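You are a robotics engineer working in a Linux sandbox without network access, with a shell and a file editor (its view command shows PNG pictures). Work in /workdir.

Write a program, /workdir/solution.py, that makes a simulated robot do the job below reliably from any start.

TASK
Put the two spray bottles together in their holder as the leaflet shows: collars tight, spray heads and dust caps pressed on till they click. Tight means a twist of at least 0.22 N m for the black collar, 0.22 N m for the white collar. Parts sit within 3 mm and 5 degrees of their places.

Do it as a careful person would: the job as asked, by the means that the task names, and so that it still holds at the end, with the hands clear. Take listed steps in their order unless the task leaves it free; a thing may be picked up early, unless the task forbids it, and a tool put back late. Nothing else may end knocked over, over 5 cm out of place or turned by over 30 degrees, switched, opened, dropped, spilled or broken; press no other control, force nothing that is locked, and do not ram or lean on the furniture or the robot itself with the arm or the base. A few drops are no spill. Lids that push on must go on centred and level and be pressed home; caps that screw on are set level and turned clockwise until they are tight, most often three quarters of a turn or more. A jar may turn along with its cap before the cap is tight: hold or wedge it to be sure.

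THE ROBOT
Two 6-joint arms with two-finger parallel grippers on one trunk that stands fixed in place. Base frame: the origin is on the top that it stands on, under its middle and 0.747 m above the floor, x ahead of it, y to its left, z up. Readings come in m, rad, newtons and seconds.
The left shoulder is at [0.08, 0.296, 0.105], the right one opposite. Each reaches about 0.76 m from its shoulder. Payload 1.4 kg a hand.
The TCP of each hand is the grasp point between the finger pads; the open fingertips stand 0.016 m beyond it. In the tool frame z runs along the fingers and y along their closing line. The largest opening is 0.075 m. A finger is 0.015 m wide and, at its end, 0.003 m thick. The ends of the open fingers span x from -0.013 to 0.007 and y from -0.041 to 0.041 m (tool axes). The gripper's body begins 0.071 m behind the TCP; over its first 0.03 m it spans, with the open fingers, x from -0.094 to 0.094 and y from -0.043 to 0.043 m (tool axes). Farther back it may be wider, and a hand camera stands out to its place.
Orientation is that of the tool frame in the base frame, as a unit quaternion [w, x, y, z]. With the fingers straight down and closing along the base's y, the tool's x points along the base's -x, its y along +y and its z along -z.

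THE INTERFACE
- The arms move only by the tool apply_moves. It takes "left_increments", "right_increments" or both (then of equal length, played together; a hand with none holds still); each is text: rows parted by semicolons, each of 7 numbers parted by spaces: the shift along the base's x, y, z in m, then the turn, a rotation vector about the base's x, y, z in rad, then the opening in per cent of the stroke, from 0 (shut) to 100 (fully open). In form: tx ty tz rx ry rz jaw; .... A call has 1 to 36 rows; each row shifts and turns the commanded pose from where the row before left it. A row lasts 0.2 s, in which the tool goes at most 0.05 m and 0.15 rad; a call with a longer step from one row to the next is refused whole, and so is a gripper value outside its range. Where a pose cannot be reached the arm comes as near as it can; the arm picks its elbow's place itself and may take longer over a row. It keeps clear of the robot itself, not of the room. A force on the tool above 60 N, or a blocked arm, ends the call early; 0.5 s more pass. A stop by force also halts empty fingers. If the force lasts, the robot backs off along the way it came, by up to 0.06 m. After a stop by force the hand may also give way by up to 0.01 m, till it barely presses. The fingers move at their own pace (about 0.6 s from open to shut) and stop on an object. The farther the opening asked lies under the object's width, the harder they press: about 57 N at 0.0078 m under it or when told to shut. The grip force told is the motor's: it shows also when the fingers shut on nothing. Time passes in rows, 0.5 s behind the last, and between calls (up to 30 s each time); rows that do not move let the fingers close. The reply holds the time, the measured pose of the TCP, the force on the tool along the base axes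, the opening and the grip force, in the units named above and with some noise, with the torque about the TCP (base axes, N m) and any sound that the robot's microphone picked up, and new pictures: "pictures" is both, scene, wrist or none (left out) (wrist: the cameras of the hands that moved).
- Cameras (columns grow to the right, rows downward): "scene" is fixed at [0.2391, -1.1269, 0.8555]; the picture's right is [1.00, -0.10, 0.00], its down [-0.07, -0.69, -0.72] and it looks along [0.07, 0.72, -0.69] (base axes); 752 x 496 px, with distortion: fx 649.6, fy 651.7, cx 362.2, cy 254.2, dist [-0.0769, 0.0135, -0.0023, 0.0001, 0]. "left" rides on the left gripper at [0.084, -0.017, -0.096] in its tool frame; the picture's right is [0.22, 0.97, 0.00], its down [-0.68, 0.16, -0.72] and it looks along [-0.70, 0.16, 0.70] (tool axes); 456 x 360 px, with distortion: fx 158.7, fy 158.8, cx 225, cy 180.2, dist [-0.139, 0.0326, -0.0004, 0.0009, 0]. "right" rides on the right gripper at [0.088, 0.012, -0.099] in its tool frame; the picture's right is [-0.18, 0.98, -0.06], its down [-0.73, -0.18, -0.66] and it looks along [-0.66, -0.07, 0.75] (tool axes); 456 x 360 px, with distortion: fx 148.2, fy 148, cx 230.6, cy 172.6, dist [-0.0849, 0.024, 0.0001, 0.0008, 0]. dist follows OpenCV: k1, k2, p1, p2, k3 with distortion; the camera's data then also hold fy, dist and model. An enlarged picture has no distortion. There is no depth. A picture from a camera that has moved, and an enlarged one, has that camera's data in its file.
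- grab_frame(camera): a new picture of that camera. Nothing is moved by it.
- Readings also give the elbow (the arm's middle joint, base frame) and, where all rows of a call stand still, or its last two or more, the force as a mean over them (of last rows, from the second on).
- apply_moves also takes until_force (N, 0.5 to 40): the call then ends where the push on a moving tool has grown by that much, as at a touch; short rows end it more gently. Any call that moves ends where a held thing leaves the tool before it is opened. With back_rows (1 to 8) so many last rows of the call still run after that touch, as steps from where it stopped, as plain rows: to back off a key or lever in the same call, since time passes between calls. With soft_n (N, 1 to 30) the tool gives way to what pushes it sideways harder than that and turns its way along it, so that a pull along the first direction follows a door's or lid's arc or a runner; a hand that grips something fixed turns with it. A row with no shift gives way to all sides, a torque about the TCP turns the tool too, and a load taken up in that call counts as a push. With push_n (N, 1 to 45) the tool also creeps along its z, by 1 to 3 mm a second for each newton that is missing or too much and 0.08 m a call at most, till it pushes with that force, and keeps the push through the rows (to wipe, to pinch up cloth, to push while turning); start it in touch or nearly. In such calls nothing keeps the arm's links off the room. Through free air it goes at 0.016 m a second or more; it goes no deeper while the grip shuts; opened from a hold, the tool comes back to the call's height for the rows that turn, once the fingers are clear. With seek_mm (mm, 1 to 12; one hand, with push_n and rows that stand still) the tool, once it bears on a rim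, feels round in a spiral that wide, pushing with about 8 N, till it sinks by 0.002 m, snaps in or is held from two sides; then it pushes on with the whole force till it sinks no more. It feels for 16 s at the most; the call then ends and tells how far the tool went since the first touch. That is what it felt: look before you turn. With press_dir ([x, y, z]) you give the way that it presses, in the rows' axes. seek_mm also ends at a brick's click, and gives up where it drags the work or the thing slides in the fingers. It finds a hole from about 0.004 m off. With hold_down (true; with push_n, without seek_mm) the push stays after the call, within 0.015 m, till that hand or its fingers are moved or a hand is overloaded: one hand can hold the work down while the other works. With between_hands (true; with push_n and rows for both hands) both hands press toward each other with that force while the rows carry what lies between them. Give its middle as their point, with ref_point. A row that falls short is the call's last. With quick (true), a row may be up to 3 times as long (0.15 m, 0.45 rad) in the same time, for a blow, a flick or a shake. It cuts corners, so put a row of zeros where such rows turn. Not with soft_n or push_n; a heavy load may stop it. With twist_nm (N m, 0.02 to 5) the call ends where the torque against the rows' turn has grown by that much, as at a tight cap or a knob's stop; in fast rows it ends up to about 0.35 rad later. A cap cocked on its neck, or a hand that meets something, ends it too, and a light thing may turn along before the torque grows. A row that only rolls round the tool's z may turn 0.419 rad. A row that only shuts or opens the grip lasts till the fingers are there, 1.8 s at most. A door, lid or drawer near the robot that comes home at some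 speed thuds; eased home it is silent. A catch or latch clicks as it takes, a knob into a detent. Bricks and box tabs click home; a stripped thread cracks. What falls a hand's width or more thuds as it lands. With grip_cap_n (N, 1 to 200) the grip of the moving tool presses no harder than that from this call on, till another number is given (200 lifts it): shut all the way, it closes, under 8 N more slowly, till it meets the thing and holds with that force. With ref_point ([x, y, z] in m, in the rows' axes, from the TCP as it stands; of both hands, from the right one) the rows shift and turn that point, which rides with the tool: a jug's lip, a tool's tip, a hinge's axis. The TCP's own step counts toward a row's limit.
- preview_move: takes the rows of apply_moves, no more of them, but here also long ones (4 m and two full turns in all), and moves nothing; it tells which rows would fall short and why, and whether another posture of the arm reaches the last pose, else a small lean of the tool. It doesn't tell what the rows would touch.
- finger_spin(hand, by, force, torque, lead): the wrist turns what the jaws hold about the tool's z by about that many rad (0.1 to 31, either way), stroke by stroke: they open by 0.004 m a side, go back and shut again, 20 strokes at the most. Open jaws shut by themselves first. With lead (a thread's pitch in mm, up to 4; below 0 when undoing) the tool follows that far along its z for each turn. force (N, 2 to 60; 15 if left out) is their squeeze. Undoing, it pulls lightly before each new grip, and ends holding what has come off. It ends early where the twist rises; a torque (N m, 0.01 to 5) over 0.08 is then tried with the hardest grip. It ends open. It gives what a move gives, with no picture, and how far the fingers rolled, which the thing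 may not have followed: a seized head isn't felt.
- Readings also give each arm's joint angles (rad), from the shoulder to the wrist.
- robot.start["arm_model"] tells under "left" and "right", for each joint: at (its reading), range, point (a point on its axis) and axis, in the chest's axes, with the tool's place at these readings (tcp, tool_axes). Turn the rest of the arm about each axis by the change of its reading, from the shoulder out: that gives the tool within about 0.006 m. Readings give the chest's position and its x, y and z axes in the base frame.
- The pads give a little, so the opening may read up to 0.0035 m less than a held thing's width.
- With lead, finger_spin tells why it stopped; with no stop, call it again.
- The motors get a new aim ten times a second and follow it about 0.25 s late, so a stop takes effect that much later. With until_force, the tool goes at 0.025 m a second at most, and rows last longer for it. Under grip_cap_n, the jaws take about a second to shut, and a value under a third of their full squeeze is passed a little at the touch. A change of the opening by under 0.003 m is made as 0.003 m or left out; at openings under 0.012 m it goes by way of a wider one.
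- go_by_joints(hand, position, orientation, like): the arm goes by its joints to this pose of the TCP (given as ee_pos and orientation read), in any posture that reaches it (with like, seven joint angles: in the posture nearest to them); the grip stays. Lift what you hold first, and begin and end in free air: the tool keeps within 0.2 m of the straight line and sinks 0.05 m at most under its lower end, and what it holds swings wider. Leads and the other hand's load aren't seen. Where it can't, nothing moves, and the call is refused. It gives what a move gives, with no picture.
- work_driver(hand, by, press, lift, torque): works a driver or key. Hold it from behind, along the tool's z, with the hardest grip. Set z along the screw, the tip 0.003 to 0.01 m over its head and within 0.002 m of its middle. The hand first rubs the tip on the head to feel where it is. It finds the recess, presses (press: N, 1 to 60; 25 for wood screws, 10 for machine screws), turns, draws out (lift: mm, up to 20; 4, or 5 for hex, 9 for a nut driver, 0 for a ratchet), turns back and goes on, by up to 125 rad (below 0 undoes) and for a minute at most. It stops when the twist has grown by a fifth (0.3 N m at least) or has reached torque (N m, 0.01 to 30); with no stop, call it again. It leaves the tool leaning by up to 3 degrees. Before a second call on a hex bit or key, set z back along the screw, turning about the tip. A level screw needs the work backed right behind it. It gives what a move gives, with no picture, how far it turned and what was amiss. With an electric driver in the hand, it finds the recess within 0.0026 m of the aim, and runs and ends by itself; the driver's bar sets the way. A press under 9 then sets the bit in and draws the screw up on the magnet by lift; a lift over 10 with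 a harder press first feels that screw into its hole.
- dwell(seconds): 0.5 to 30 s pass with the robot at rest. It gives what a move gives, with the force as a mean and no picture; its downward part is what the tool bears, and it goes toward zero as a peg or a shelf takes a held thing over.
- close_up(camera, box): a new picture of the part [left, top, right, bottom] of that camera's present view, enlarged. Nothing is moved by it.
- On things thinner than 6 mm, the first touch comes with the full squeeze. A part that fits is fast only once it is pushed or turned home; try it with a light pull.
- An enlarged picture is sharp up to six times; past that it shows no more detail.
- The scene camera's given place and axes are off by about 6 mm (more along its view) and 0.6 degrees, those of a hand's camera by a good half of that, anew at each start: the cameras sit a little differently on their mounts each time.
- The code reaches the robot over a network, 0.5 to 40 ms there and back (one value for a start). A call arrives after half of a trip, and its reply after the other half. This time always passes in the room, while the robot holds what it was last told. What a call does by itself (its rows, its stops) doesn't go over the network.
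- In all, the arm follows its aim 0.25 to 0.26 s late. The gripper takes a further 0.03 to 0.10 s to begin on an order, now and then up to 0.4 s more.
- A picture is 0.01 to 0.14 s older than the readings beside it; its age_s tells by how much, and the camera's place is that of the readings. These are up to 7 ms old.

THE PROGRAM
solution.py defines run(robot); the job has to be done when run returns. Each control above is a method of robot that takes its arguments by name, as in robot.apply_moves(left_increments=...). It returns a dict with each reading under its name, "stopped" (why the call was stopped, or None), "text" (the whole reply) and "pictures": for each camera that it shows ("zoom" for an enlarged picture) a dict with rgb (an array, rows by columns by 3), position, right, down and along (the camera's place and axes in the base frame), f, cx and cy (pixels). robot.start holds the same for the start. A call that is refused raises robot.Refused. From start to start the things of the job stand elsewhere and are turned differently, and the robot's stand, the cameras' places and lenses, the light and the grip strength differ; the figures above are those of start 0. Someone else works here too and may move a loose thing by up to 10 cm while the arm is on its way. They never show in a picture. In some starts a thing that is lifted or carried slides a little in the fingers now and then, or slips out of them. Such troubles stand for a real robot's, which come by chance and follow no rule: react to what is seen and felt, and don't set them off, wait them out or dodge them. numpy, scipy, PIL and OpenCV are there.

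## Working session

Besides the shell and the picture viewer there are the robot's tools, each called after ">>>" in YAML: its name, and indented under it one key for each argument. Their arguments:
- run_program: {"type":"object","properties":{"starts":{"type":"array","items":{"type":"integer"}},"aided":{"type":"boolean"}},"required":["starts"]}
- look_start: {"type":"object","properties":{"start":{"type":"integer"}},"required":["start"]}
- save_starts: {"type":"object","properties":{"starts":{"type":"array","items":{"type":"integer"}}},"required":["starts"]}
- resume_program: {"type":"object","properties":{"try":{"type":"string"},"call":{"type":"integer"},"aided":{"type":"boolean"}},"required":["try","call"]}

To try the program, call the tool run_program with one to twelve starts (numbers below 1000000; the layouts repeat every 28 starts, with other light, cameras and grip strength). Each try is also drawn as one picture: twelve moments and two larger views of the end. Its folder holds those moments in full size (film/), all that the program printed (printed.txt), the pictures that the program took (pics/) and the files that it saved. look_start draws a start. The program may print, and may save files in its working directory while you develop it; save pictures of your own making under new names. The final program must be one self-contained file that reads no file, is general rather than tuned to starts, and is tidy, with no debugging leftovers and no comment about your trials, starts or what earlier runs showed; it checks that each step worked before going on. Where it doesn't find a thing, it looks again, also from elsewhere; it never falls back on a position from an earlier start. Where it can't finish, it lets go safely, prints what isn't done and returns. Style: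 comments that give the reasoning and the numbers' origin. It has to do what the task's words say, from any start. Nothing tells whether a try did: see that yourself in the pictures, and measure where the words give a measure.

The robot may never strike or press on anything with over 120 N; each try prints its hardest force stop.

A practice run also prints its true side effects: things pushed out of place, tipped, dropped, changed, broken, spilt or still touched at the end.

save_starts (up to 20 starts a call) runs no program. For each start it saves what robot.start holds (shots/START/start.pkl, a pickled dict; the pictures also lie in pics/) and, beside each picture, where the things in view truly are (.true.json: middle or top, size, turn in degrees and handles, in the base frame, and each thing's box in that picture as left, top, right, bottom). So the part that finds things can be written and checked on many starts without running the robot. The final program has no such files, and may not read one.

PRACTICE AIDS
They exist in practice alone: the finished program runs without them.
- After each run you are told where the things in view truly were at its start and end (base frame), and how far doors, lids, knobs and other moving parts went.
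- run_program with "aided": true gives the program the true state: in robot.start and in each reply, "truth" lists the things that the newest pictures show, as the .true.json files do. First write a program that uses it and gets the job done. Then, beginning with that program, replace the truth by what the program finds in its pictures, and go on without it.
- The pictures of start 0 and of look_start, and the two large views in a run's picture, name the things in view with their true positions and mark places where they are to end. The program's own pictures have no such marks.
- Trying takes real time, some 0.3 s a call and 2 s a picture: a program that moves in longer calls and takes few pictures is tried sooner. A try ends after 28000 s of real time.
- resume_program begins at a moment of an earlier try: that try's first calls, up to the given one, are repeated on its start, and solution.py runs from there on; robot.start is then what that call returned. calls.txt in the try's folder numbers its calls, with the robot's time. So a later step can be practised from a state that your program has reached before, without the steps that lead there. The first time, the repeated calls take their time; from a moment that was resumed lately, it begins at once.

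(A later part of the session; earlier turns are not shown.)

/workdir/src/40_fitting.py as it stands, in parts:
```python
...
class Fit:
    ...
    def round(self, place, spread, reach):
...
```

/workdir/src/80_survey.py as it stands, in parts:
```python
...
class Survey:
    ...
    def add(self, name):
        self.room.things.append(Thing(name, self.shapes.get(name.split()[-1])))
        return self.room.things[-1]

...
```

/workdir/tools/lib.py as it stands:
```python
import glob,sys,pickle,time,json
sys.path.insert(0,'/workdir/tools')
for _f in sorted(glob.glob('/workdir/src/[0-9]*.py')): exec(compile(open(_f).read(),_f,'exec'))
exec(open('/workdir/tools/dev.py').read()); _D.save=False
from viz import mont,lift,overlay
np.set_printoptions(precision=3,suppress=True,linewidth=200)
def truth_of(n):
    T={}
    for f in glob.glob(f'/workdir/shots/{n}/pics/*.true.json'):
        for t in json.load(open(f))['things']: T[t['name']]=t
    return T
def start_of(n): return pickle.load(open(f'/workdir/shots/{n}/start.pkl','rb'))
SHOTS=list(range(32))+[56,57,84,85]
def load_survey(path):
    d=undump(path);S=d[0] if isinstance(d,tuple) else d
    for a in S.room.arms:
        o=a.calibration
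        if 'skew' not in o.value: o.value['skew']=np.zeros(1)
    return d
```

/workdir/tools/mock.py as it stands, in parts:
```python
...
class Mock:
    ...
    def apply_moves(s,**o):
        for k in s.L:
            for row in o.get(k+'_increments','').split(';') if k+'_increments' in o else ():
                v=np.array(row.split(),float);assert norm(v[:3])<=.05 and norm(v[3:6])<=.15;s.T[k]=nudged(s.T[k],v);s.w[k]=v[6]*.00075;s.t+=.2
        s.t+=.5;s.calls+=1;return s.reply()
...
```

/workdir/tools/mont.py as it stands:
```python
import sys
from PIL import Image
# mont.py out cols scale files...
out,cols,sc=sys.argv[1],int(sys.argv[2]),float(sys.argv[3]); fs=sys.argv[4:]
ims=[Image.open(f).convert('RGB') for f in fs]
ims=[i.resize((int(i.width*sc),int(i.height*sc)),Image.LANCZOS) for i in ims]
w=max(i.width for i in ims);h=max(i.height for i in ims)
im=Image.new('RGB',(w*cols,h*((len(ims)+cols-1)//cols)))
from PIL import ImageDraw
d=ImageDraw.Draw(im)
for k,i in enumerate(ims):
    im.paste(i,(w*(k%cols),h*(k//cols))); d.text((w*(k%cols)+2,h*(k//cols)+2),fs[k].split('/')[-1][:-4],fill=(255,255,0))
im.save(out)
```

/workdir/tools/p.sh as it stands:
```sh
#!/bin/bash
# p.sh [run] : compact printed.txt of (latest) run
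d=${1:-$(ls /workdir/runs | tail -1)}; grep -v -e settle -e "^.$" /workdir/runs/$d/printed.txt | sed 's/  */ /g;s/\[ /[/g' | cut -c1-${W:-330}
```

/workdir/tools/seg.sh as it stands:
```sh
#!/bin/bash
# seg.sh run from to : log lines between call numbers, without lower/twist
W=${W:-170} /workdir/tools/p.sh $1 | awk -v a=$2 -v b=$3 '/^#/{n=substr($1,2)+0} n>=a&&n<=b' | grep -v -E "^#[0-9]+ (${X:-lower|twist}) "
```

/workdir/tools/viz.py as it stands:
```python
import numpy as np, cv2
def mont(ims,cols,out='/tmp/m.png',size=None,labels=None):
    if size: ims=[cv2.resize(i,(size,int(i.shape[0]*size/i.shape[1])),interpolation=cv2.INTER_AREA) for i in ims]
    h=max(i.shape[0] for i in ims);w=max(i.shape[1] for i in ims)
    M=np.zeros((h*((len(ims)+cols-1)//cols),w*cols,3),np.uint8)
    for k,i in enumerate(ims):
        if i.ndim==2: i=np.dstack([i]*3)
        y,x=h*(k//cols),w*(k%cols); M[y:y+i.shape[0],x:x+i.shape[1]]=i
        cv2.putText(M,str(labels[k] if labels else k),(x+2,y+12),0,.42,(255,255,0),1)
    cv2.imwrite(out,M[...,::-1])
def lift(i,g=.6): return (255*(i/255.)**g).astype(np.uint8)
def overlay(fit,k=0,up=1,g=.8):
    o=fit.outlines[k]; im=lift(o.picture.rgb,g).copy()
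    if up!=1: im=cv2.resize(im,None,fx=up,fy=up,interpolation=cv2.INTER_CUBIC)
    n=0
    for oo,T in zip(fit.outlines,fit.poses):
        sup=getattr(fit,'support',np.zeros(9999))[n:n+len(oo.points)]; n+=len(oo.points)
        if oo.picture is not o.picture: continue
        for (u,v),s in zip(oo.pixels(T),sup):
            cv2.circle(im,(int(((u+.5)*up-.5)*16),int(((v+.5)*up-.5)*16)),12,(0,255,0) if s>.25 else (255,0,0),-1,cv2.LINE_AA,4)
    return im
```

```bash
cd /workdir && X=twist tools/seg.sh 035_start145 850 972 | grep -v "stops so far: [0-9]*$" | cut -c1-150 | head -120
```

```text
#851 held grey cap [f158 s0.77 sh0.63 su0.8] [0.24 -0.47 -0.22 2.05 0.24 -2.84] w 23.000
#852 see amber bottle [f159 s0.43 sh0.74 su0.2] [0.49 -0.29 0.18 0.9 ] [248.59 -329.68 7.86]
#859 lower 26.400 [4.52 -0.58 2.38 6.01 -19.95 2.63] [0.6 -0.6 1.6]
#860 lower 21.120 [4.27 -1. 1.87 -1.31 -14.73 -3.3 ] [0.1 1.6 -0.8]
#861 lower 16.896 [4.1 0.45 1.15 -4.4 -16.48 -3.76] [0.1 0.7 0.8]
#862 lower 13.517 [4. 0.26 1.81 5.06 -18.34 -0.07] [0.1 0.6 0.2]
#863 lower 10.813 [5.07 0.3 1.57 6.26 -21.27 0.5 ] [-0.1 -0.8 1. ]
#864 lower 8.651 [4.16 -0.25 1.58 -4.04 -16.27 -3.82] [0.7 0.9 0.5]
#865 lower 6.921 [3.66 -0.19 1.15 -3.54 -14.55 -3.2 ] [0.1 0. 1. ]
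#866 lower 5.421 [2.88 0.45 0.25 3.43 -6.95 -0.17] [1.4 0.5 1. ]
#867 lower 3.921 [1.86 0.47 -0.98 4.36 -4.29 4.33] [0.6 0.6 0.5]
#868 lower 2.421 [1.52 0.18 -2.11 1.97 3.83 4.64] [-0.2 -0.2 1.7]
#869 lower 0.921 [-0.19 0.04 -3.31 -3.06 10.35 4.74] [-0.7 0.5 1.5]
#870 held grey cap [f160 s0.78 sh0.63 su0.5] [0.22 0.05 -0.19 0.9 5.67 -1.12] w 23.100
#870 LEFT grey cap 4.227 [0.11 0.27 4.18] [0. 0. 0.] False
#878 lower 6.547 [2.77 -0.19 1.06 -4.07 -11.46 3.99] [0. -0.4 -0.2]
#879 lower 5.047 [2.77 0.31 0.03 0.26 -12.65 3.92] [0.9 1.1 -0.3]
#880 lower 3.547 [2.64 0.15 -1.2 2.72 -11.27 4.48] [0.3 0.7 -0.3]
#881 lower 2.047 [0.92 0.76 -2.38 2.14 -0.8 -2.99] [0.1 0.8 0.2]
#882 lower 0.547 [1.1 0.66 -3.89 1.14 1.57 -0.1 ] [0.1 -0.1 1.8]
#883 held grey cap [f161 s0.79 sh0.63 su0.2] [0.07 0.02 -0.05 0.56 2.09 -0.72] w 23.100
#883 LEFT grey cap 4.440 [-2.05 0.05 4.44] [-0.88 0.66 0. ] False
#891 lower 6.749 [3.19 -0.11 0.98 -1.53 -14.43 -1.1 ] [-0.8 0.9 1.1]
#892 lower 5.249 [2.9 0.12 -0.11 -0.82 -11.82 0.36] [-0.5 0.7 0.2]
#893 lower 3.749 [1.79 -0.23 -1.09 -2.12 -6.77 1.93] [-0.8 0.6 1. ]
#894 lower 2.249 [1.35 -0.49 -2.35 -3.2 -3.74 0.5 ] [0.3 -1. 0.3]
#895 lower 0.749 [0.81 -0.68 -2.63 -1.29 2.4 1.08] [0.5 -1.2 0.1]
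#896 lower -0.751 [1.12 -0.08 -0.98 2. -5.21 -0.15] [-0.5 0.8 0.9]
#897 held grey cap [f162 s0.79 sh0.63 su0.1] [0.04 0. -0.03 -0.24 0.8 0.33] w 23.100
#897 LEFT grey cap 0.228 [-0.36 -0.57 0.18] [0.88 -0.66 0. ] False
#900 pressing 0.912 right [-0.17 -0.37 2.03 1.22 1.57 0.01] [0.25 -0.04 -0.97]
#902 see amber bottle [f163 s0.53 sh0.48 su0.3] [0.45 -0.12 -0.31 1.01] [249.04 -329.8 7.55]
#909 lower 12.800 [3.19 -0.42 2.13 4.86 -20.44 2.58] [1.2 -0.2 0.6]
#910 lower 10.240 [3.45 -0.7 2.14 2.27 -24.23 0.35] [-0.3 0.2 0.2]
#911 lower 8.192 [3.46 -0.72 0.61 2.45 -22.25 0.71] [0.9 -0.5 0.6]
#912 lower 6.554 [2.45 0.16 -0.8 2.61 -18.41 0.35] [0.5 0.1 2.4]
#913 lower 5.054 [2.56 0.41 -2.11 -2.73 -11.85 -2.1 ] [0.1 0. 1.9]
#913 touch 3.168
#914 press 6 [-1.71 -0.19 -1.14 -1.97 6.31 -0.06] [0.6 0.3 9.3]
#915 press 9 [-1.5 0.07 -1.49 -4.15 10.44 3.7 ] [-1.4 -0.2 12.1]
#916 press 12 [-2.58 0.36 -1.91 -5.06 18.62 -0.29] [-1.1 -0.1 14.3]
#917 press 15 [-4.55 0.91 -2.35 -2.38 26.33 3.84] [1.7 0.3 17. ]
#918 press 18 [-4.43 0.8 -4.28 -1.86 32.5 3.96] [0.5 0.4 18.6]
#919 press 21 [-5.23 0.55 -5.14 -3.73 36.57 1.87] [-0.1 -0.3 20.7]
#920 press 24 [-6.3 0.45 -6.3 1.1 42.21 4.31] [0.3 0.6 24.1]
#921 press 27 [-6.72 0.75 -6.56 3.15 46.24 5.66] [-0.3 0.9 27. ]
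#922 press 30 [-6.67 0.41 -6.75 1.21 46.38 3.66] [-0.1 0.6 30.3]
#923 press 33 [-6.71 0.85 -7.18 0.71 44.39 4.44] [0.4 -0.9 33.8]
#924 press 36 [-6.98 0.83 -7.46 1.37 46.35 4.48] [1. 0.5 35.4]
#925 press 39 [-7.09 0.47 -7.81 -0.46 50.43 2.26] [-0.5 0.8 39.7]
#926 press 42 [-7.58 0.58 -8.12 -0.23 50.44 4. ] [0.7 -0.2 42.8]
#927 press 45 [-8.15 0.58 -8.28 -0.12 54.37 3.39] [-0.5 -0.3 42.6]
#928 press 48 [-7.88 0.66 -8.58 -0.37 54.38 4.24] [1.2 -0.3 47.1]
#929 press 51 [-8.31 0.74 -8.86 0.02 56.34 4.27] [-0.3 -0.2 49.6]
#930 press 54 [-9.05 0.35 -8.77 0.59 56.32 2.3 ] [1.4 0.2 52. ]
grey cap: the grey cap has not clicked
#932 TROUBLE TRUE [0.259, -0.329, 0.113] z[0.097, 0.129] yaw 172 tilt 0
#934 see amber bottle [f164 s0.52 sh0.47 su0.3] [0.58 -1.29 -0.59 0.91] [249.61 -330.71 7.16]
#935 see blue bottle [f165 s0.55 sh0.62 su0.4] [-0.52 -0.09 0.74 0.21] [292.92 -374.67 8.49]
CHECKPOINT cap0_935 935 real 1583
#936 see grey cap [f166 s0.60 sh1.00 su1.4] [-0.74 0.26 2.72 -0.62] [248.88 -330.45 100.9 ]
#936 pressing 0.924 right [-0.17 -0.36 2.03 1.22 1.57 0. ] [0.25 -0.04 -0.97]
#938 see amber bottle [f167 s0.50 sh0.48 su0.3] [0.32 0.46 -0.34 1.02] [249.94 -330.25 6.82]
#945 lower 12.800 [3.35 0.22 1.75 -0.66 -24.05 8.44] [0.8 -0.3 0.8]
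#946 lower 10.240 [3.61 0.07 1.86 -2.04 -27.97 -0.03] [0.1 -0.7 0.8]
#947 lower 8.192 [3.45 0.02 0.08 -1.5 -22.05 1.19] [-0.3 -0.1 1.7]
#948 lower 6.554 [2.48 -0.29 -1.51 4.45 -6.39 -1.42] [0.9 0.2 2.4]
#949 lower 5.054 [2.22 -0.3 -2.91 4.17 -6.39 -1.47] [0.6 0. 4.3]
#949 touch 3.961
#950 press 6 [-1.52 -0.51 -1.04 -3.38 6.18 -1.55] [0.4 0.7 10.5]
#951 press 9 [-2.23 -0.03 -1.47 -5.43 12.52 1.45] [0.2 -0.3 11.6]
#952 press 12 [-4.89 0.22 -2.44 -4.21 26.51 2.31] [0.3 0.7 14.4]
#953 press 15 [-5.3 0.65 -2.83 -4.36 28.47 3.55] [-0.7 -0.1 16.8]
#954 press 18 [-5.18 0.64 -4.39 -3.8 32.37 1.56] [0.5 -0.2 18.9]
#955 press 21 [-5.23 0.57 -5.12 -3.25 38.55 2.89] [-0.4 -0.9 21.5]
#956 press 24 [-6.9 0.74 -6.59 -3.13 42.5 5.22] [1. -0.4 24.6]
#957 press 27 [-7.04 0.83 -6.87 -3.23 44.48 5.66] [-0.5 1. 27.1]
#958 press 30 [-7.33 0.93 -7.05 -2.59 46.41 5.34] [0.2 -0.8 28.9]
#959 press 33 [-7.78 0.56 -7.43 -4.8 48.6 7.09] [-0.7 -0.5 31.2]
#960 press 36 [-7.52 0.46 -7.54 -3.88 56.66 3.73] [0.2 -0.5 35.4]
#961 press 39 [-8.2 0.52 -7.77 -2.03 54.59 7.81] [1.2 -0.6 38. ]
#962 press 42 [-8.52 0.35 -8.05 -4.06 56.7 5.58] [-0.1 -0.6 40.5]
#963 press 45 [-9.1 0.52 -8.16 -1.61 56.51 5.83] [1.5 0.4 43.4]
#964 press 48 [-9.44 0.51 -8.64 -1.66 58.49 6.17] [0.3 0.1 46.7]
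#965 press 51 [-9.41 0.36 -8.71 -3.7 60.63 5.57] [-0.6 0.2 49.6]
#966 press 54 [-9.61 0.47 -9.02 -3.25 60.58 4.83] [0.2 -0.4 51.6]
grey cap: the grey cap has not clicked
#968 TROUBLE TRUE [0.259, -0.328, 0.113] z[0.097, 0.129] yaw 171 tilt 0
#970 see amber bottle [f168 s0.53 sh0.46 su0.6] [0.44 -0.51 -1.14 1.18] [249.47 -329.94 6.61]
#971 see blue bottle [f169 s0.54 sh0.62 su0.3] [-0.65 0.1 0.69 0.15] [292.79 -374.48 8.44]
CHECKPOINT cap0_971 971 real 1623
#972 see grey cap [f170 s0.62 sh1.00 su1.5] [-0.98 0.6 3.05 -1.46] [248.49 -329.34 100.68]
#972 pressing 0.936 right [-0.17 -0.36 2.04 1.22 1.57 0.01] [0.25 -0.04 -0.97]
```

```bash
cd /workdir && R=runs/035_start145 && grep -h "^#71[89] " $R/printed.txt | cut -c1-600; python tools/mont.py /tmp/m.png 3 1 $R/f162a* $R/f166a* $R/f170a* $R/f164a* $R/f141a* $R/f136a*; python - <<'E'
exec(open('/workdir/tools/lib.py').read())
import glob,json
fs=sorted(glob.glob('runs/035_start145/pics/*'))
print(fs[-5:])
E
X=lower tools/seg.sh 035_start145 1330 1500 | grep -v "stops so far: [0-9]*$" | cut -c1-150 | tail -32
```

```text
#718    >> apply_moves right hand out of reach, approached as far as the arm can: row 1 (row 1: the arm would meet the robot's body; short by 0.014 m and 0.052 rad)
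#719    >> apply_moves stopped in row 1 (right hand): the force on the tool changed by as much as was asked; the commanded pose now lies on the row's line, as far along as the tool got
#719 TROUBLE TRUE [0.307, -0.375, 0.121] z[0.114, 0.129] yaw 126 tilt 1
['runs/035_start145/pics/992_zoom.png', 'runs/035_start145/pics/993_zoom.json', 'runs/035_start145/pics/993_zoom.png', 'runs/035_start145/pics/995_zoom.json', 'runs/035_start145/pics/995_zoom.png']
#1332 held clear cap [f210 s0.61 sh0.27 su0.4] [-0.12 0. 0.1 1.78 2.54 -2.97] w 23.500
#1332 LEFT clear cap 4.865 [-1.03 -0.26 4.9 ] [0. 0. 0.] False
#1345 held clear cap [f211 s0.57 sh0.25 su0.2] [0.02 0.01 0.01 0.94 -4.41 -1.56] w 23.500
#1345 LEFT clear cap 4.878 [-2.14 1.26 4.81] [-0.88 0.65 0. ] False
#1362 held clear cap [f212 s0.72 sh0.44 su1.1] [2.62 0.79 -2.67 2.87 -17.58 -2.67] w 23.500
#1362 LEFT clear cap 0.622 [-1.49 0.87 -0.3 ] [0.88 -0.65 0. ] False
#1365 pressing 0.984 right [-0.32 -0.08 1.81 1.25 1.58 0.03] [0.16 -0.06 -0.98]
#1365 margin 0.012
#1367 see blue bottle [f213 s0.55 sh0.45 su0.4] [0.24 -0.24 -0.38 1.46] [292.77 -374.12 8.62]
#1380 touch 1.898
#1381 press 6 [-2.09 -0.45 -0.97 -1.84 12.63 6.17] [-0.2 0.1 8.7]
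#1382 press 9 [-1.37 -0.61 -1.19 -2.26 10.67 3.91] [0. 0.5 11.1]
#1383 press 12 [-1.23 -0.53 -1.51 1.12 18.16 5.58] [0.3 -0.1 14. ]
#1384 press 15 [-1.38 -0.47 -1.61 1.1 18.15 4.99] [0.6 1.2 16.2]
#1385 press 18 [-1.45 -0.65 -1.95 2.05 24.21 6.14] [0.1 0.4 19.3]
#1386 press 21 [-1.49 -0.69 -2.35 1.92 24.25 7.54] [0.2 0.2 22.5]
#1387 press 24 [-2.87 -0.28 -3.1 3.23 30. 4.85] [-0.5 -0.5 22.5]
#1388 press 27 [-3.53 -0.11 -6.18 7.17 41.44 8.1 ] [0.3 0. 25.4]
#1389 press 30 [-3.59 -0.48 -7.04 5.94 45.66 5.57] [-0.4 -0.4 26.7]
#1390 press 33 [-4.3 -0.32 -7.74 5.84 45.83 7.71] [1. 0.6 29.6]
#1391 >> apply_moves heard: snap
#1391 press 36 [-2.95 -0.23 -8.32 4.34 37.88 7.01] [0.5 0.3 33.1]
#1394 see amber bottle [f214 s0.43 sh0.38 su0.6] [0.83 1.23 -1.22 0.66] [249.87 -328.2 6.53]
#1395 see blue bottle [f215 s0.55 sh0.46 su0.5] [0.36 -0.66 0.98 0.01] [293.8 -375.24 8.73]
Not done: grey cap
real 2196 cpu 180 MB 342
 
```

View /tmp/m.png

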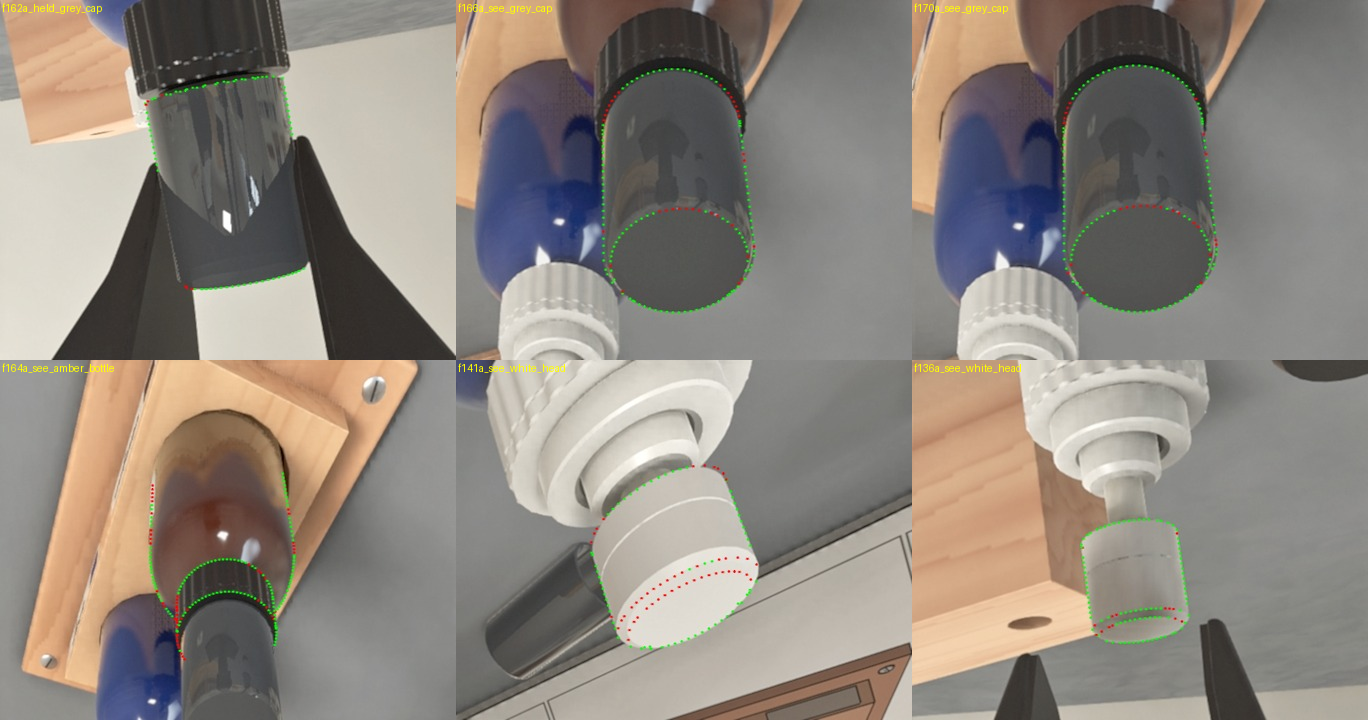

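```bash
cd /workdir && ls runs/035_start145/pics | sed -E 's/^[0-9]+_//' | sort | uniq -c; python - <<'E'
import json,glob
f=sorted(glob.glob('/workdir/runs/035_start145/pics/*.json'),key=lambda s:int(s.split('/')[-1].split('_')[0]))[-1]
print(f);print(open(f).read()[:1500])
E
ls runs/035_start145/film; grep -n "TRUE" runs/035_start145/printed.txt | cut -c1-170 | head -30; tail -5 runs/035_start145/calls.txt
```

```text
      1 left.json
      1 left.png
      8 right.json
      8 right.png
      2 scene.json
      2 scene.png
    243 zoom.json
    243 zoom.png
/workdir/runs/035_start145/pics/1459_zoom.json
{"position": [0.2164, -0.322, 0.244], "right": [0.5414, 0.8401, 0.034], "down": [0.4606, -0.3301, 0.8239], "along": [0.7034, -0.4304, -0.5657], "f": 697.6, "cx": 215.1, "cy": 520.8, "age_s": 0.041}
00_0s.png
01_52s.png
02_103s.png
03_152s.png
04_236s.png
05_372s.png
06_566s.png
07_736s.png
08_906s.png
09_1059s.png
10_1303s.png
11_1564s.png
21:#58 found rack [ 405.56 -497.67   40.42] [0. 0. 1.] TRUE [0.415, -0.494, 0.039] z[-0.004, 0.081] yaw -92 tilt 0
25:#62 found blue bottle [ 322.4  -295.19   45.05] [0. 0. 1.] TRUE [0.333, -0.294, 0.039] z[-0.004, 0.083] yaw 99 tilt 0
27:#67 found grey cap [ 442.59 -288.85   13.02] [ 0.87 -0.48  0.  ] TRUE [0.454, -0.288, 0.008] z[-0.004, 0.02] yaw -29 tilt 90
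29:#68 found clear cap [ 367.98 -214.41   12.33] [ 0.61 -0.79  0.  ] TRUE [0.379, -0.213, 0.008] z[-0.004, 0.02] yaw -52 tilt 90
31:#69 found white collar [ 144.84 -420.07    9.07] [0. 0. 1.] TRUE [0.155, -0.419, 0.005] z[-0.004, 0.015] yaw -2 tilt 0
36:#78 found black head [ 429.99 -683.96    5.08] [0. 0. 1.] TRUE [0.439, -0.681, 0.003] z[-0.004, 0.01] yaw 32 tilt 0
39:#82 found white pump [ 404.05 -523.24   56.99] [0. 0. 1.] TRUE [0.415, -0.522, 0.054] z[0.003, 0.105] yaw -29 tilt 0
41:#83 found black pump [ 405.67 -467.53   56.08] [0. 0. 1.] TRUE [0.416, -0.466, 0.054] z[0.003, 0.105] yaw 17 tilt 0
43:#97 found black collar [ 532.37 -541.54    7.45] [0. 0. 1.] TRUE [0.542, -0.54, 0.005] z[-0.004, 0.015] yaw 130 tilt 0
45:#98 found white head [ 642.02 -500.41    7.27] [0. 0. 1.] TRUE [0.653, -0.5, 0.003] z[-0.004, 0.01] yaw 126 tilt 0
48:#109 found amber bottle [  89.63 -128.2    44.45] [0. 0. 1.] TRUE [0.099, -0.127, 0.039] z[-0.004, 0.083] yaw 135 tilt 0
432:#719 TROUBLE TRUE [0.307, -0.375, 0.121] z[0.114, 0.129] yaw 126 tilt 1
468:#766 TROUBLE TRUE [0.303, -0.374, 0.117] z[0.109, 0.125] yaw 128 tilt 9
562:#932 TROUBLE TRUE [0.259, -0.329, 0.113] z[0.097, 0.129] yaw 172 tilt 0
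593:#968 TROUBLE TRUE [0.259, -0.328, 0.113] z[0.097, 0.129] yaw 171 tilt 0
624:#1004 TROUBLE TRUE [0.259, -0.328, 0.113] z[0.097, 0.129] yaw 170 tilt 0
656:#1041 TROUBLE TRUE [0.26, -0.327, 0.113] z[0.097, 0.129] yaw 169 tilt 0
688:#1078 TROUBLE TRUE [0.259, -0.327, 0.113] z[0.097, 0.129] yaw 173 tilt 0
720:#1115 TROUBLE TRUE [0.26, -0.327, 0.113] z[0.097, 0.129] yaw 178 tilt 0
827:#1308 TROUBLE TRUE [0.298, -0.373, 0.118] z[0.101, 0.135] yaw 155 tilt 3
1393 1560.4 s apply_moves
1394 1560.4 s close_up
1395 1560.6 s close_up
1396 1562.4 s apply_moves
1397 1564.0 s apply_moves
```

```bash
cd /workdir && X=twist tools/seg.sh 035_start154 955 1000 | grep -v "stops so far: [0-9]*$" | cut -c1-170 | head -30; echo; X=twist tools/seg.sh 035_start166 1615 1660 | grep -v "stops so far: [0-9]*$" | cut -c1-170 | head -30; grep -n -B12 -A6 "thud" runs/035_start166/printed.txt | cut -c1-170
```

```text
#961 scan 17 ['black head']
black head: not found: black head
#961 TROUBLE TRUE [0.384, -0.213, 0.129] z[0.121, 0.138] yaw -63 tilt 5
#963 see amber bottle [f152 s0.70 sh0.07 su0.0] [0.62 0.12 -0. -0. ] [380.67 -211.46 8.2 ]
#965 see amber bottle [f153 s0.51 sh0.82 su0.4] [1.08 -0.17 0.86 0.05] [381.13 -211.75 9.06]
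#966 see blue bottle [f154 s0.02 sh0.81 su1.1] [-5.6 -8.06 -2.01 0.76] [439.33 -236.46 6.18]
#968 see blue bottle [f155 s0.08 sh0.60 su0.9] [-11.9 -17.09 1.05 -0.2 ] [433.03 -245.49 9.25]
#970 see blue bottle [f156 s0.06 sh0.62 su0.6] [-1.93 2.69 -1.13 0.24] [442.99 -225.71 7.07]
CHECKPOINT bottle1_970 970 real 1486
#984 scan 0 ['black head', 'blue bottle']
#993 is blue bottle [f159 s0.66 sh0.79 su1.6]
#993 found blue bottle [393.91 -410.57 25.7 ] [-0.46 -0.89 0. ] TRUE [0.404, -0.402, 0.019] z[-0.013, 0.052] yaw 154 tilt 91

#1623 scan 17 ['white head']
white head: not found: white head
#1623 TROUBLE TRUE [0.356, -0.554, 0.02] z[0.01, 0.031] yaw 112 tilt 38
#1626 see amber bottle [f207 s0.54 sh0.70 su0.5] [0.48 0.26 -0.97 0.85] [307.18 -278.65 7.03]
#1627 see blue bottle [f208 s0.03 sh0.83 su0.6] [-2.59 -1.03 1.16 -0.48] [360.52 -313.1 9.16]
#1629 see blue bottle [f209 s0.04 sh0.83 su0.2] [-2.53 -4.12 -0.13 -0.01] [360.58 -316.2 7.88]
#1631 see blue bottle [f210 s0.07 sh0.82 su0.4] [4.16 -8.33 -0.56 0.26] [367.28 -320.4 7.45]
CHECKPOINT bottle1_1631 1631 real 2371
#1647 scan 0 ['white head', 'blue bottle']
#1660 scan 1 ['white head', 'blue bottle']
602-#1465    >> apply_moves stops so far: 1
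603-#1472 scan 4 ['white head']
604-#1473    >> apply_moves stops so far: 1
605-#1479 scan 5 ['white head']
606-#1480    >> apply_moves stops so far: 1
607-#1498 scan 6 ['white head']
608-#1499    >> apply_moves stops so far: 1
609-#1500 scan 7 ['white head']
610-#1501    >> apply_moves stops so far: 1
611-#1515 scan 8 ['white head']
612-#1516    >> apply_moves stops so far: 1
613-#1538 scan 9 ['white head']
614:#1539    >> apply_moves heard: thud, thud | stops so far: 1
615-#1545 scan 10 ['white head']
616-#1546    >> apply_moves stops so far: 1
617-#1556 scan 11 ['white head']
618-#1557    >> apply_moves stops so far: 1
619-#1564 scan 12 ['white head']
620-#1565    >> apply_moves stops so far: 1
```

```bash
cd /workdir && cat src/70_planner.py
```

```text
# ---------------------------------------------------------------------------------------------
# Keeping clear. The arm is a set of spheres (x, y, z, radius in mm), sized from pictures of it.
# ---------------------------------------------------------------------------------------------

FINGER_BALLS = np.array([(6, 1, 14.5, 1.5), (-5, 1, 14.5, 1.5), (5, 2, 3, 2.5), (-13, 2, 3, 2.5), (4, 4, -12, 4),
                         (-10, 4, -12, 4), (-25, 4, -12, 4), (1, 8, -29, 7), (-17, 8, -29, 7), (-35, 8, -29, 7),
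                         (-2, 12, -45, 10), (-25, 12, -45, 10), (-48, 12, -45, 10), (-3, 20, -62, 14),
                         (-32, 20, -62, 14), (-62, 18, -62, 14), (-90, 18, -64, 13)]) * MM
FINGERTIPS = [side * len(FINGER_BALLS) + ball for side in (0, 1) for ball in range(4)]
BODY_BALLS = np.array([(x, y, -85, 17) for x in (-5, -45, -85) for y in (-33, 0, 33)] + [(-85, 0, -108, 18)]
                      + [(-44, 0, z, 33) for z in (-115, -150, -185)]) * MM
WRIST_BALLS = np.array([(55, 0, -74, 42), (40, 0, -35, 38), (0, 0, 0, 48)]) * MM
FOREARM_BALLS = np.array([(0, 0, 0, 55), (50, 0, 50, 48), (100, 0, 60, 38), (150, 0, 60, 38), (200, 0, 60, 38)]) * MM
UPPER_ARM_BALLS = np.array([(0, 0, 130, 40), (0, 0, 170, 40), (0, 0, 210, 40)]) * MM
MAST_BALLS = np.array([(-140 * s, 0, 110 + 410 * s, 26) for s in np.linspace(0, 1, 16)]
                      + [(-140, 0, 560, 28), (-115, 0, 640, 75)]) * MM
GRIPPER_BODY = hull(box_corners((-0.1, 0.012), (-0.075, 0.075), (-0.2, -0.045)))
GRIPPER_SHADE = hull(box_corners((-0.1, 0.018), (-0.065, 0.065), (-0.2, 0.02)))    # with the open fingers and a border
CEILING = 0.68       # a shelf hangs over the table a little above the mast's head
ELBOW_BACK = -1.25   # rad; how far the shoulder may lean back, for work right at the arm's foot


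class Room:
    """What the arms must keep clear of."""

    def __init__(self):
        mast = Turned(1, [(0, 0, 0), (50, 0, 0), (50, 100, 0), (0, 100, 0)], [(50, 0, 45), (40, 45, 100)], 9)
        self.things, self.arms = [Thing("mast", mast, np.eye(4))], []
        self.unseen = 0.3    # things not yet found may stand this high; the leaflet is the tallest
        self.inside, self.walls = np.zeros((0, 2)), None

    def widen(self, centres, radius=0.0):
        """Take discs as lying inside the room. Walls are straight, so none cuts their convex hull."""
        rims = np.reshape(centres, (-1, 1, 3)) + np.reshape(radius, (-1, 1, 1)) * heading(np.arange(12) * math.pi / 6)
        outline = ConvexHull(np.vstack([self.inside, rims.reshape(-1, 3)[:, :2]]))
        self.inside, self.walls = outline.points[outline.vertices], outline.equations

    def placed(self, but=()):
        return [thing for thing in self.things if thing.pose is not None and thing not in but]

    def gaps(self, points, ignore=()):
        """Distance of points (a list of them) from the things and arms, counted up to 0.15 m."""
        gap = np.full(len(points), 0.15)
        groups = [(centres, radii + 0.012)    # the robot keeps its arms apart by a margin of its own
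                  for arm in self.arms if arm not in ignore for centres, radii in zip(*arm.balls(arm.joints, arm.opening)[1:])]
        for centres, radii in groups + [(MAST_BALLS[:, :3], MAST_BALLS[:, 3])]:
            middle = centres.mean(0)
            near = np.flatnonzero(cdist(points, [middle])[:, 0] < gap + (norm(centres - middle) + radii).max())
            gap[near] = np.minimum(gap[near], (cdist(points[near], centres) - radii).min(1))
        for thing in self.placed(ignore):
            size = norm(thing.shape.corners - thing.shape.middle).max()
            near = np.flatnonzero(cdist(points, [thing.middle])[:, 0] < gap + size)
            gap[near] = np.minimum(gap[near], thing.shape.distance(carry(inverse(thing.pose), points[near])))
        return gap

    def locate(self, picture, eye, own=None):
        """Note in a picture where it was taken from, and what the arms hide in it."""
        balls = MAST_BALLS
        for arm in self.arms:
            _, centres, radii = arm.balls(arm.joints, arm.opening)
            skip = 2 * (arm is own)
            balls = np.vstack([balls, np.column_stack([np.vstack(centres[skip:]), np.concatenate(radii[skip:])])])
        balls = np.column_stack([carry(inverse(eye), balls[:, :3]), balls[:, 3]])
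        picture.eye, picture.balls = eye, balls[norm(balls[:, :3]) > 1.3 * balls[:, 3]]    # the mast's head may be the eye
        return picture

    def in_sight(self, thing, point, eyes):
        """From which of the camera poses nothing else stands before this point of the thing."""
        return ~hidden(eyes[:, :3, 3], point, [moved_hull(h, other.pose) for other in self.placed([thing]) for h in other.shape.hulls])

    def blockers(self, picture, but=(), grow=-0.5 * MM):
        to_camera = inverse(picture.eye)
        return [moved_hull(h, to_camera @ thing.pose, grow) for thing in self.placed(but) for h in thing.shape.hulls]


class Arm(Hand):
    """A hand that knows the room round it."""

    def __init__(self, robot, side, room):
        super().__init__(robot, side)
        self.room, self.random, self.table_warmths = room, np.random.default_rng(0), []
        foot = Thing(side + " foot", Blocks(1, [(80, 206, 0, 22, 0), (72, 72, 22, 145, 0)], [], 50), upright(self.links.foot))
        _, centres, radii = self.balls(self.joints, self.opening)
        room.widen(np.vstack(centres), np.concatenate(radii))
        room.widen(carry(foot.pose, foot.shape.corners))
        room.things.append(foot)
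        room.arms.append(self)

    def masks(self):
        return [moved_hull(h, inverse(self.calibration.mount), 0.5 * MM) for h in Fingers(self.opening).hulls + [GRIPPER_BODY]]

    def framed(self, picture):
        calibration = self.calibration
        # The camera's axes are told to a digit more than the tool's quaternion.
        fine = self.links.joints(pose((picture.told @ inverse(calibration.told_mount))[:3, :3], self.read[:3, 3]))
        if np.abs(fine - self.q).max() < 0.02:
            self.q = fine
        picture.masks = self.masks()
        if self.table_warmths:
            picture.table_warmth = np.median(self.table_warmths)
        return self.room.locate(picture, self.tool @ calibration.mount, self)

    def glance(self):
        return self.framed(Picture(self.robot.grab_frame(camera=self.side)["pictures"][self.side]))

    def look(self, points):
        """A close-up of points in the table frame, or None if they are out of view."""
        picture = close_up(self.robot, self.side, self.whole, carry(inverse(self.tool @ self.calibration.mount), points))
        return picture and self.framed(picture)

    def tool_balls(self, opening, load):
        fingers = FINGER_BALLS + [0, opening / 2, 0, 0]
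        mount = self.calibration.mount
        camera = mount[:3, 3] - 0.013 * mount[:3, 2]
        stalk = [(*(camera + share * (np.array([-0.02, 0, -0.125]) - camera)), 0.01) for share in (0.3, 0.6)]
        return np.vstack([fingers, fingers * [1, -1, 1, 1], BODY_BALLS, [(*camera, 0.02)], stalk, *load])

    def balls(self, q, opening, load=()):
        """For true joint angles: the links' frames, and centres and radii of the spheres, the hand's first."""
        F = [self.calibration.stand @ frame for frame in self.links.frames(q)]
        groups = [(F[5], self.tool_balls(opening, load)), (F[3], WRIST_BALLS), (F[2], FOREARM_BALLS), (F[1], UPPER_ARM_BALLS)]
        return F, [carry(frame, balls[:, :3]) for frame, balls in groups], [balls[:, 3] for _, balls in groups]

    def ball_gaps(self, q, opening, load=(), ignore=()):
        """For true joint angles: the gap of each sphere."""
        F, centres, radii = self.balls(q, opening, load)
        points, room = np.concatenate(centres, -2), self.room
        gap = room.gaps(points.reshape(-1, 3), [self, *ignore]).reshape(points.shape[:-1])
        gap = np.minimum(gap, points[..., 2] - room.unseen * (norm(points[..., :2] - self.links.foot[:2]) > 0.13))
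        gap = np.minimum(gap, CEILING - points[..., 2])
        # The room's known outline is no wall itself, so the usual margin is not kept from it.
        gap = np.minimum(gap, 0.03 - (points[..., :2] @ room.walls[:, :2].T + room.walls[:, 2]).max(-1)) - np.concatenate(radii)
        # The hand against its own shoulder, upper arm and the near half of the forearm. These places
        # are known far better than the room's, so the gaps count threefold.
        own = gap[..., :len(radii[0])]
        for frame, a, b, radius in [(F[1], [0, -0.015, 0], [0, 0.015, 0], 0.046), (F[1], [0, 0, 0.04], [0, 0, UPPER_ARM], 0.04),
                                    (F[2], [0.05, 0, 0.06], [0.18, 0, 0.06], 0.035)]:
            own[:] = np.minimum(own, 3 * (rod_distance(centres[0], carry(frame, [a]), carry(frame, [b])) - radius - radii[0]))
        return gap

    def slack(self, q):
        """The room that the joints have left at true angles q (rad). A nearly straight elbow leaves none for corrections."""
        posture = np.minimum(q[..., 1] - ELBOW_BACK, 0.4 * (q[..., 2] - 0.44))
        return np.minimum(self.links.slack(self.calibration.reading(q)), np.nan_to_num(posture))

    def route(self, start, goal, opening, load, margin):
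        """Waypoints (true joint angles) between which the joints may move evenly, or None."""
        ends, random = np.array([start, goal]), self.random
        end_gaps = self.ball_gaps(ends, opening, load)

        def advance(a, b):
            """How far the arm gets from a towards b, and whether that is all the way."""
            way = np.linspace(a, b, 3 + int(np.abs(b - a).max() / 0.03))
            # Next to either end a sphere may be as close as it is there; the demand grows on the way.
            away = np.abs(way[1:, None] - ends).max(-1)
            needed = np.minimum((end_gaps - MM + 1.2 * margin * away[..., None]).min(1), margin)
            clear = (self.ball_gaps(way[1:], opening, load) > needed).all(-1)
            return (b, True) if clear.all() else (way[int(0.8 * clear.argmin())], False)

        def search():
            """Grow a tree of ways from each end until they meet."""
            trees = [[[start]], [[goal]]]
            for number in range(400):
                spread = random.uniform(0.1, min(0.3 + 0.01 * number, 1))
                target = (start + random.beta(0.6, 0.6) * (goal - start)
                          + spread * (random.normal(size=6) * [0.7, 0.7, 0.7, 0.7, 0.4, 0.7] - [0, 0.5, 0.3, 0, 0, 0]))
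                if self.slack(target) < 0.02:
                    continue
                for tree in trees[::1 if number % 2 else -1]:
                    nearest = min(tree, key=lambda way: norm(way[-1] - target))
                    target, met = advance(nearest[-1], target)
                    tree.append(nearest + [target])
                if met:
                    return trees[0][-1] + trees[1][-1][-2::-1]
            return None

        if advance(start, goal)[1]:
            return [start, goal]
        ways = [way for way in (search(), search(), search()) if way]
        if not ways:
            return None
        way = min(ways, key=lambda way: norm(np.diff(way, axis=0)).sum())
        for _ in range(25):
            i, j = np.sort(random.choice(len(way) - 1, 2, replace=False))
            a, b = (way[k] + random.uniform() * (way[k + 1] - way[k]) for k in (i, j))
            if advance(a, b)[1]:
                way = way[:i + 1] + [a, b] + way[j + 1:]
        return way

    def timed(self, waypoints, speed):
        """Joint angles row by row: speed (m/s) at the tool at most, eased at both ends."""
        fine = np.vstack([np.linspace(a, b, 40) for a, b in zip(waypoints, waypoints[1:])])
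        tools = self.links.tool(fine)
        steps = between(tools[:-1], tools[1:])
        rows = np.max([norm(steps[:, :3]) / (speed * ROW_SECONDS), norm(steps[:, 3:]) / 0.14,
                       np.abs(np.diff(fine, axis=0)).max(1) / 0.16], 0)
        clock = np.concatenate([[0], np.cumsum(rows + 1e-9)])
        pace = np.array([0.3, 0.7] + [1.0] * max(math.ceil(clock[-1] - 2), 0) + [0.7, 0.3])
        return np.column_stack([np.interp(np.cumsum(pace) / pace.sum() * clock[-1], clock, joint) for joint in fine.T])

    def try_travel(self, goals, load=(), speed=0.2):
        """Go to the first of a few goals (true joint angles) to which there is a clear way; False if none."""
        for margin in (0.025, 0.012):
            for goal in goals[:3]:
                way = self.route(self.joints, goal, max(self.opening, self.asked_opening), load, margin)
                if way:
                    trace("margin", margin) if margin < 0.02 else None
                    self.follow(self.timed(way, speed))
                    return True
        return False

    def travel(self, goal, load=(), speed=0.2):
        if not (self.slack(goal) > 0 and self.try_travel([goal], load, speed)):
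            raise Trouble(f"there is no clear way for the {self.side} arm")

    def rise(self, height):
        """Take the TCP straight up, which needs no map. The tool tips outward as far as the wrist demands."""
        T, tips = self.tool, np.linspace(0, 1.2, 61)
        tipped = rot(np.outer(tips, heading(self.joints[0] - math.pi / 2))) @ T[:3, :3]

        def way_up(aside):
            way = []
            for step in [aside / 2 + UP * 0.002] + [aside + UP * up for up in np.arange(0.005, max(height - T[2, 3], 0) + 0.03, 0.02)]:
                q = self.calibration.joints(pose(tipped, T[:3, 3] + step))
                way += list(q[(self.slack(q) > 0.02) & (tips >= step[2])][:1])
            return way

        def clearance(way, ignore=()):
            _, centres, radii = self.balls(np.array(way), self.opening)
            gaps = self.room.gaps(centres[0].reshape(-1, 3), [self, *ignore]).reshape(len(way), -1) - radii[0]
            return gaps.min(1)

        # The leaflet overhangs, so a hand right beside it steps aside first.
        asides = [np.zeros(3)] + [far * heading(k * math.pi / 4) for far in (0.015, 0.03) for k in range(8)]
        ways = list(filter(None, map(way_up, asides)))
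        if not ways:
            raise Trouble(f"the {self.side} hand cannot go up")
        if clearance(ways[0], [thing for thing in self.room.things if thing.kind != "leaflet"]).min() < 0.03:
            ways.sort(key=lambda way: np.exp(-clearance(way) / 0.005).mean())
        self.follow(self.timed([self.joints] + ways[0], 0.12))

    def viewpoints(self, target, near, far, margin=0.02):
        """True joint angles from which the camera sees the target beyond the fingertips, and its poses there."""
        bearing = math.atan2(*(target - self.links.foot)[1::-1])
        # Any way that the hand can be turned, with the target anywhere in the picture.
        turns = self.links.tool(self.random.uniform([bearing - 1.4, 0, 0.8, 0.6, 0.6, -2], [bearing + 1.4, 0, 3.3, 0.6, 2.55, 2], (4000, 6)))
        away = self.random.uniform(near, far, len(turns))
        local = self.whole.rays(self.random.uniform(45, self.whole.size - 45, (len(turns), 2))) * away[:, None]
        tools = pose(turns[:, :3, :3], target) @ upright(-carry(self.calibration.mount, local))
        q, eyes = self.calibration.joints(tools), tools @ self.calibration.mount
        good = (eyes[:, 2, 3] - target[2] > 0.5 * away) & (local[:, 2] > 0.57 * away) & (self.slack(q) > 0.05)
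        good &= (q[:, 1] > -0.7) & (np.abs(q[:, 4] - math.pi / 2) < 1)
        good = np.flatnonzero(good & ~hidden(local, np.zeros(3), [moved_hull(GRIPPER_SHADE, inverse(self.calibration.mount))]))[:600]
        good = good[self.ball_gaps(q[good], self.opening).min(-1) > margin]
        return q[good], eyes[good]
```

```bash
cd /workdir
cat > solution.py <<'E'
import numpy as np
def run(robot):
    def show(l,r): print(l,r['clock'],np.round(r['right_ee_pos'],4),r['right_orientation'],np.round(r['right_wrist_force'],1),r['stopped'],[x for x in r['text'].split('\n') if not x.startswith(('clock','left_','right_','chest','left j','right j'))])
    def mv(d,n=1,jaw=0,**k): return robot.apply_moves(right_increments='; '.join([' '.join(map(str,list(d)+[jaw]))]*n),**k)
    def sync(r,like=True,d=(0,0,0)):
        try:
            k=dict(like=list(r['right_joint angles'])) if like else {}
            return robot.go_by_joints(hand='right',position=[float(v) for v in np.add(r['right_ee_pos'],d)],orientation=list(r['right_orientation']),**k)
        except robot.Refused as e:
            print('REFUSED',e); return r
    r=robot.start; show('start',{**r,'stopped':None,'text':''})
    r=mv([0]*6,3); show('shut',r)
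    r=sync(r); show('sync like',r)
    r=sync(r,False); show('sync',r)
    r=mv([0]*6,3); show('zero',r)
    r=sync(r,True,(0.02,0,0)); show('sync +20x',r)
    r=mv([0]*6,3); show('zero',r)
    r=mv([-0.01,0,0,0,0,0],2); show('-20x',r)
    z=r['right_ee_pos'][2]
    r=mv([0,0,-(z-0.02)/10,0,0,0],10); show('down',r)
    for i in range(8):
        r=mv([0,0,-0.005,0,0,0],4); show('push',r)
        if r['stopped']: break
    for i in range(3):
        r=sync(r); show('sync',r)
    r=mv([0,0,0.01,0,0,0],5); show('up50',r)
E
```

```text
(no output)
```

>>> run_program:
  starts: [0]

```text
start 0: the program ran to its end; ended at 24 s after 20 calls; force stops 0; side effects: none; picture: runs/036_start0/film.png
truly, at the start (base frame, m): amber glass bottle middle [0.189, -0.432, 0.038], turned 28.0 degrees; black spray pump middle [0.431, -0.431, 0.053], turned 37.0 degrees; blue glass bottle middle [0.21, -0.073, 0.038], turned -161.0 degrees; white spray pump middle [0.474, -0.47, 0.053], turned -174.0 degrees; black collar middle [0.457, -0.245, 0.003], turned 51.0 degrees; black spray head middle [0.339, -0.211, 0.0], turned 37.0 degrees; grey dust cap middle [0.4, -0.533, 0.006], turned 1.0 degrees; white collar middle [0.132, -0.253, 0.003], turned -91.0 degrees; white spray head middle [0.56, -0.51, 0.0], turned 13.0 degrees; clear dust cap middle [0.628, -0.652, 0.006], turned 5.0 degrees; pump rack middle [0.452, -0.451, 0.037], turned -43.0 degrees
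truly, at the end (base frame, m): amber glass bottle middle [0.189, -0.432, 0.038], turned 28.0 degrees; black spray pump middle [0.431, -0.431, 0.053], turned 37.0 degrees; blue glass bottle middle [0.21, -0.073, 0.038], turned -161.0 degrees; white spray pump middle [0.474, -0.47, 0.053], turned -174.0 degrees; black collar middle [0.457, -0.245, 0.003], turned 51.0 degrees; black spray head middle [0.339, -0.211, 0.0], turned 37.0 degrees; grey dust cap middle [0.4, -0.533, 0.006], turned 1.0 degrees; white collar middle [0.132, -0.253, 0.003], turned -91.0 degrees; white spray head middle [0.56, -0.51, 0.0], turned 13.0 degrees; clear dust cap middle [0.628, -0.652, 0.006], turned 5.0 degrees; pump rack middle [0.452, -0.451, 0.037], turned -43.0 degrees
start 0.0 [ 0.1877 -0.6287  0.1169] [-0.001, 0.002, 1.0, -0.008] [-0.1 -0.1 -0.4] None ['']
shut 1.6 [ 0.1875 -0.6289  0.1169] [0.0, 0.003, 1.0, -0.009] [1.1 0.7 0.6] None []
sync like 2.3 [ 0.1875 -0.6289  0.1169] [0.0, 0.003, 1.0, -0.009] [-0.9 -0.7  0.2] None []
sync 3.1 [ 0.1875 -0.6289  0.1169] [0.0, 0.003, 1.0, -0.009] [ 0.7  0.8 -0.4] None []
zero 4.2 [ 0.1875 -0.6289  0.1169] [0.0, 0.003, 1.0, -0.009] [-0.9 -0.1  0.8] None []
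sync +20x 5.0 [ 0.2062 -0.6291  0.1172] [0.001, 0.002, 1.0, -0.01] [-1.3  2.  -0.8] None []
zero 6.2 [ 0.2063 -0.6292  0.1173] [0.002, 0.002, 1.0, -0.01] [-0.5  0.6 -0.5] None []
-20x 7.1 [ 0.1881 -0.629   0.115 ] [-0.002, 0.004, 1.0, -0.005] [ 0.5 -2.4  0.8] None []
down 9.7 [ 0.1874 -0.6298  0.0249] [0.001, 0.002, 1.0, -0.011] [-0.3  0.7 -0.1] None []
push 11.0 [ 0.1868 -0.6301  0.0042] [0.001, 0.002, 1.0, -0.011] [-0.1 -0.7  0.4] None []
push 12.4 [ 0.1861 -0.6311 -0.0156] [0.001, 0.003, 1.0, -0.011] [-0.2 -0.5  1.9] None []
push 13.7 [ 0.1869 -0.6312 -0.0353] [0.001, 0.002, 1.0, -0.011] [ 0.3 -0.7  0.1] None []
push 15.1 [ 0.187  -0.6309 -0.0555] [0.001, 0.002, 1.0, -0.011] [-0.2  0.4  1.6] None []
push 16.4 [ 0.1877 -0.6319 -0.0718] [0.002, 0.003, 1.0, -0.013] [-2.7  1.5  3.5] None []
push 17.8 [ 0.1885 -0.6319 -0.0748] [0.01, 0.003, 1.0, -0.011] [-4.3  0.  14. ] None []
push 19.1 [ 0.1887 -0.6312 -0.0768] [0.015, 0.004, 1.0, -0.007] [-6.8  2.8 25.5] None []
push 20.5 [ 0.1889 -0.6271 -0.085 ] [0.024, 0.008, 1.0, 0.013] [-9.1  3.6 32.6] None []
sync 21.3 [ 0.1908 -0.6276 -0.0781] [0.031, 0.01, 0.999, 0.014] [-0.6 -0.8  4.2] None []
sync 22.1 [ 0.1905 -0.627  -0.0775] [0.032, 0.012, 0.999, 0.015] [0.  0.6 0.6] None []
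sync 22.9 [ 0.1905 -0.6271 -0.0776] [0.032, 0.012, 0.999, 0.015] [ 0.3 -0.2  0.8] None []
up50 24.4 [ 0.1893 -0.6253 -0.0299] [0.029, 0.014, 0.999, 0.017] [-0.5  1.1 -0.7] None []
```

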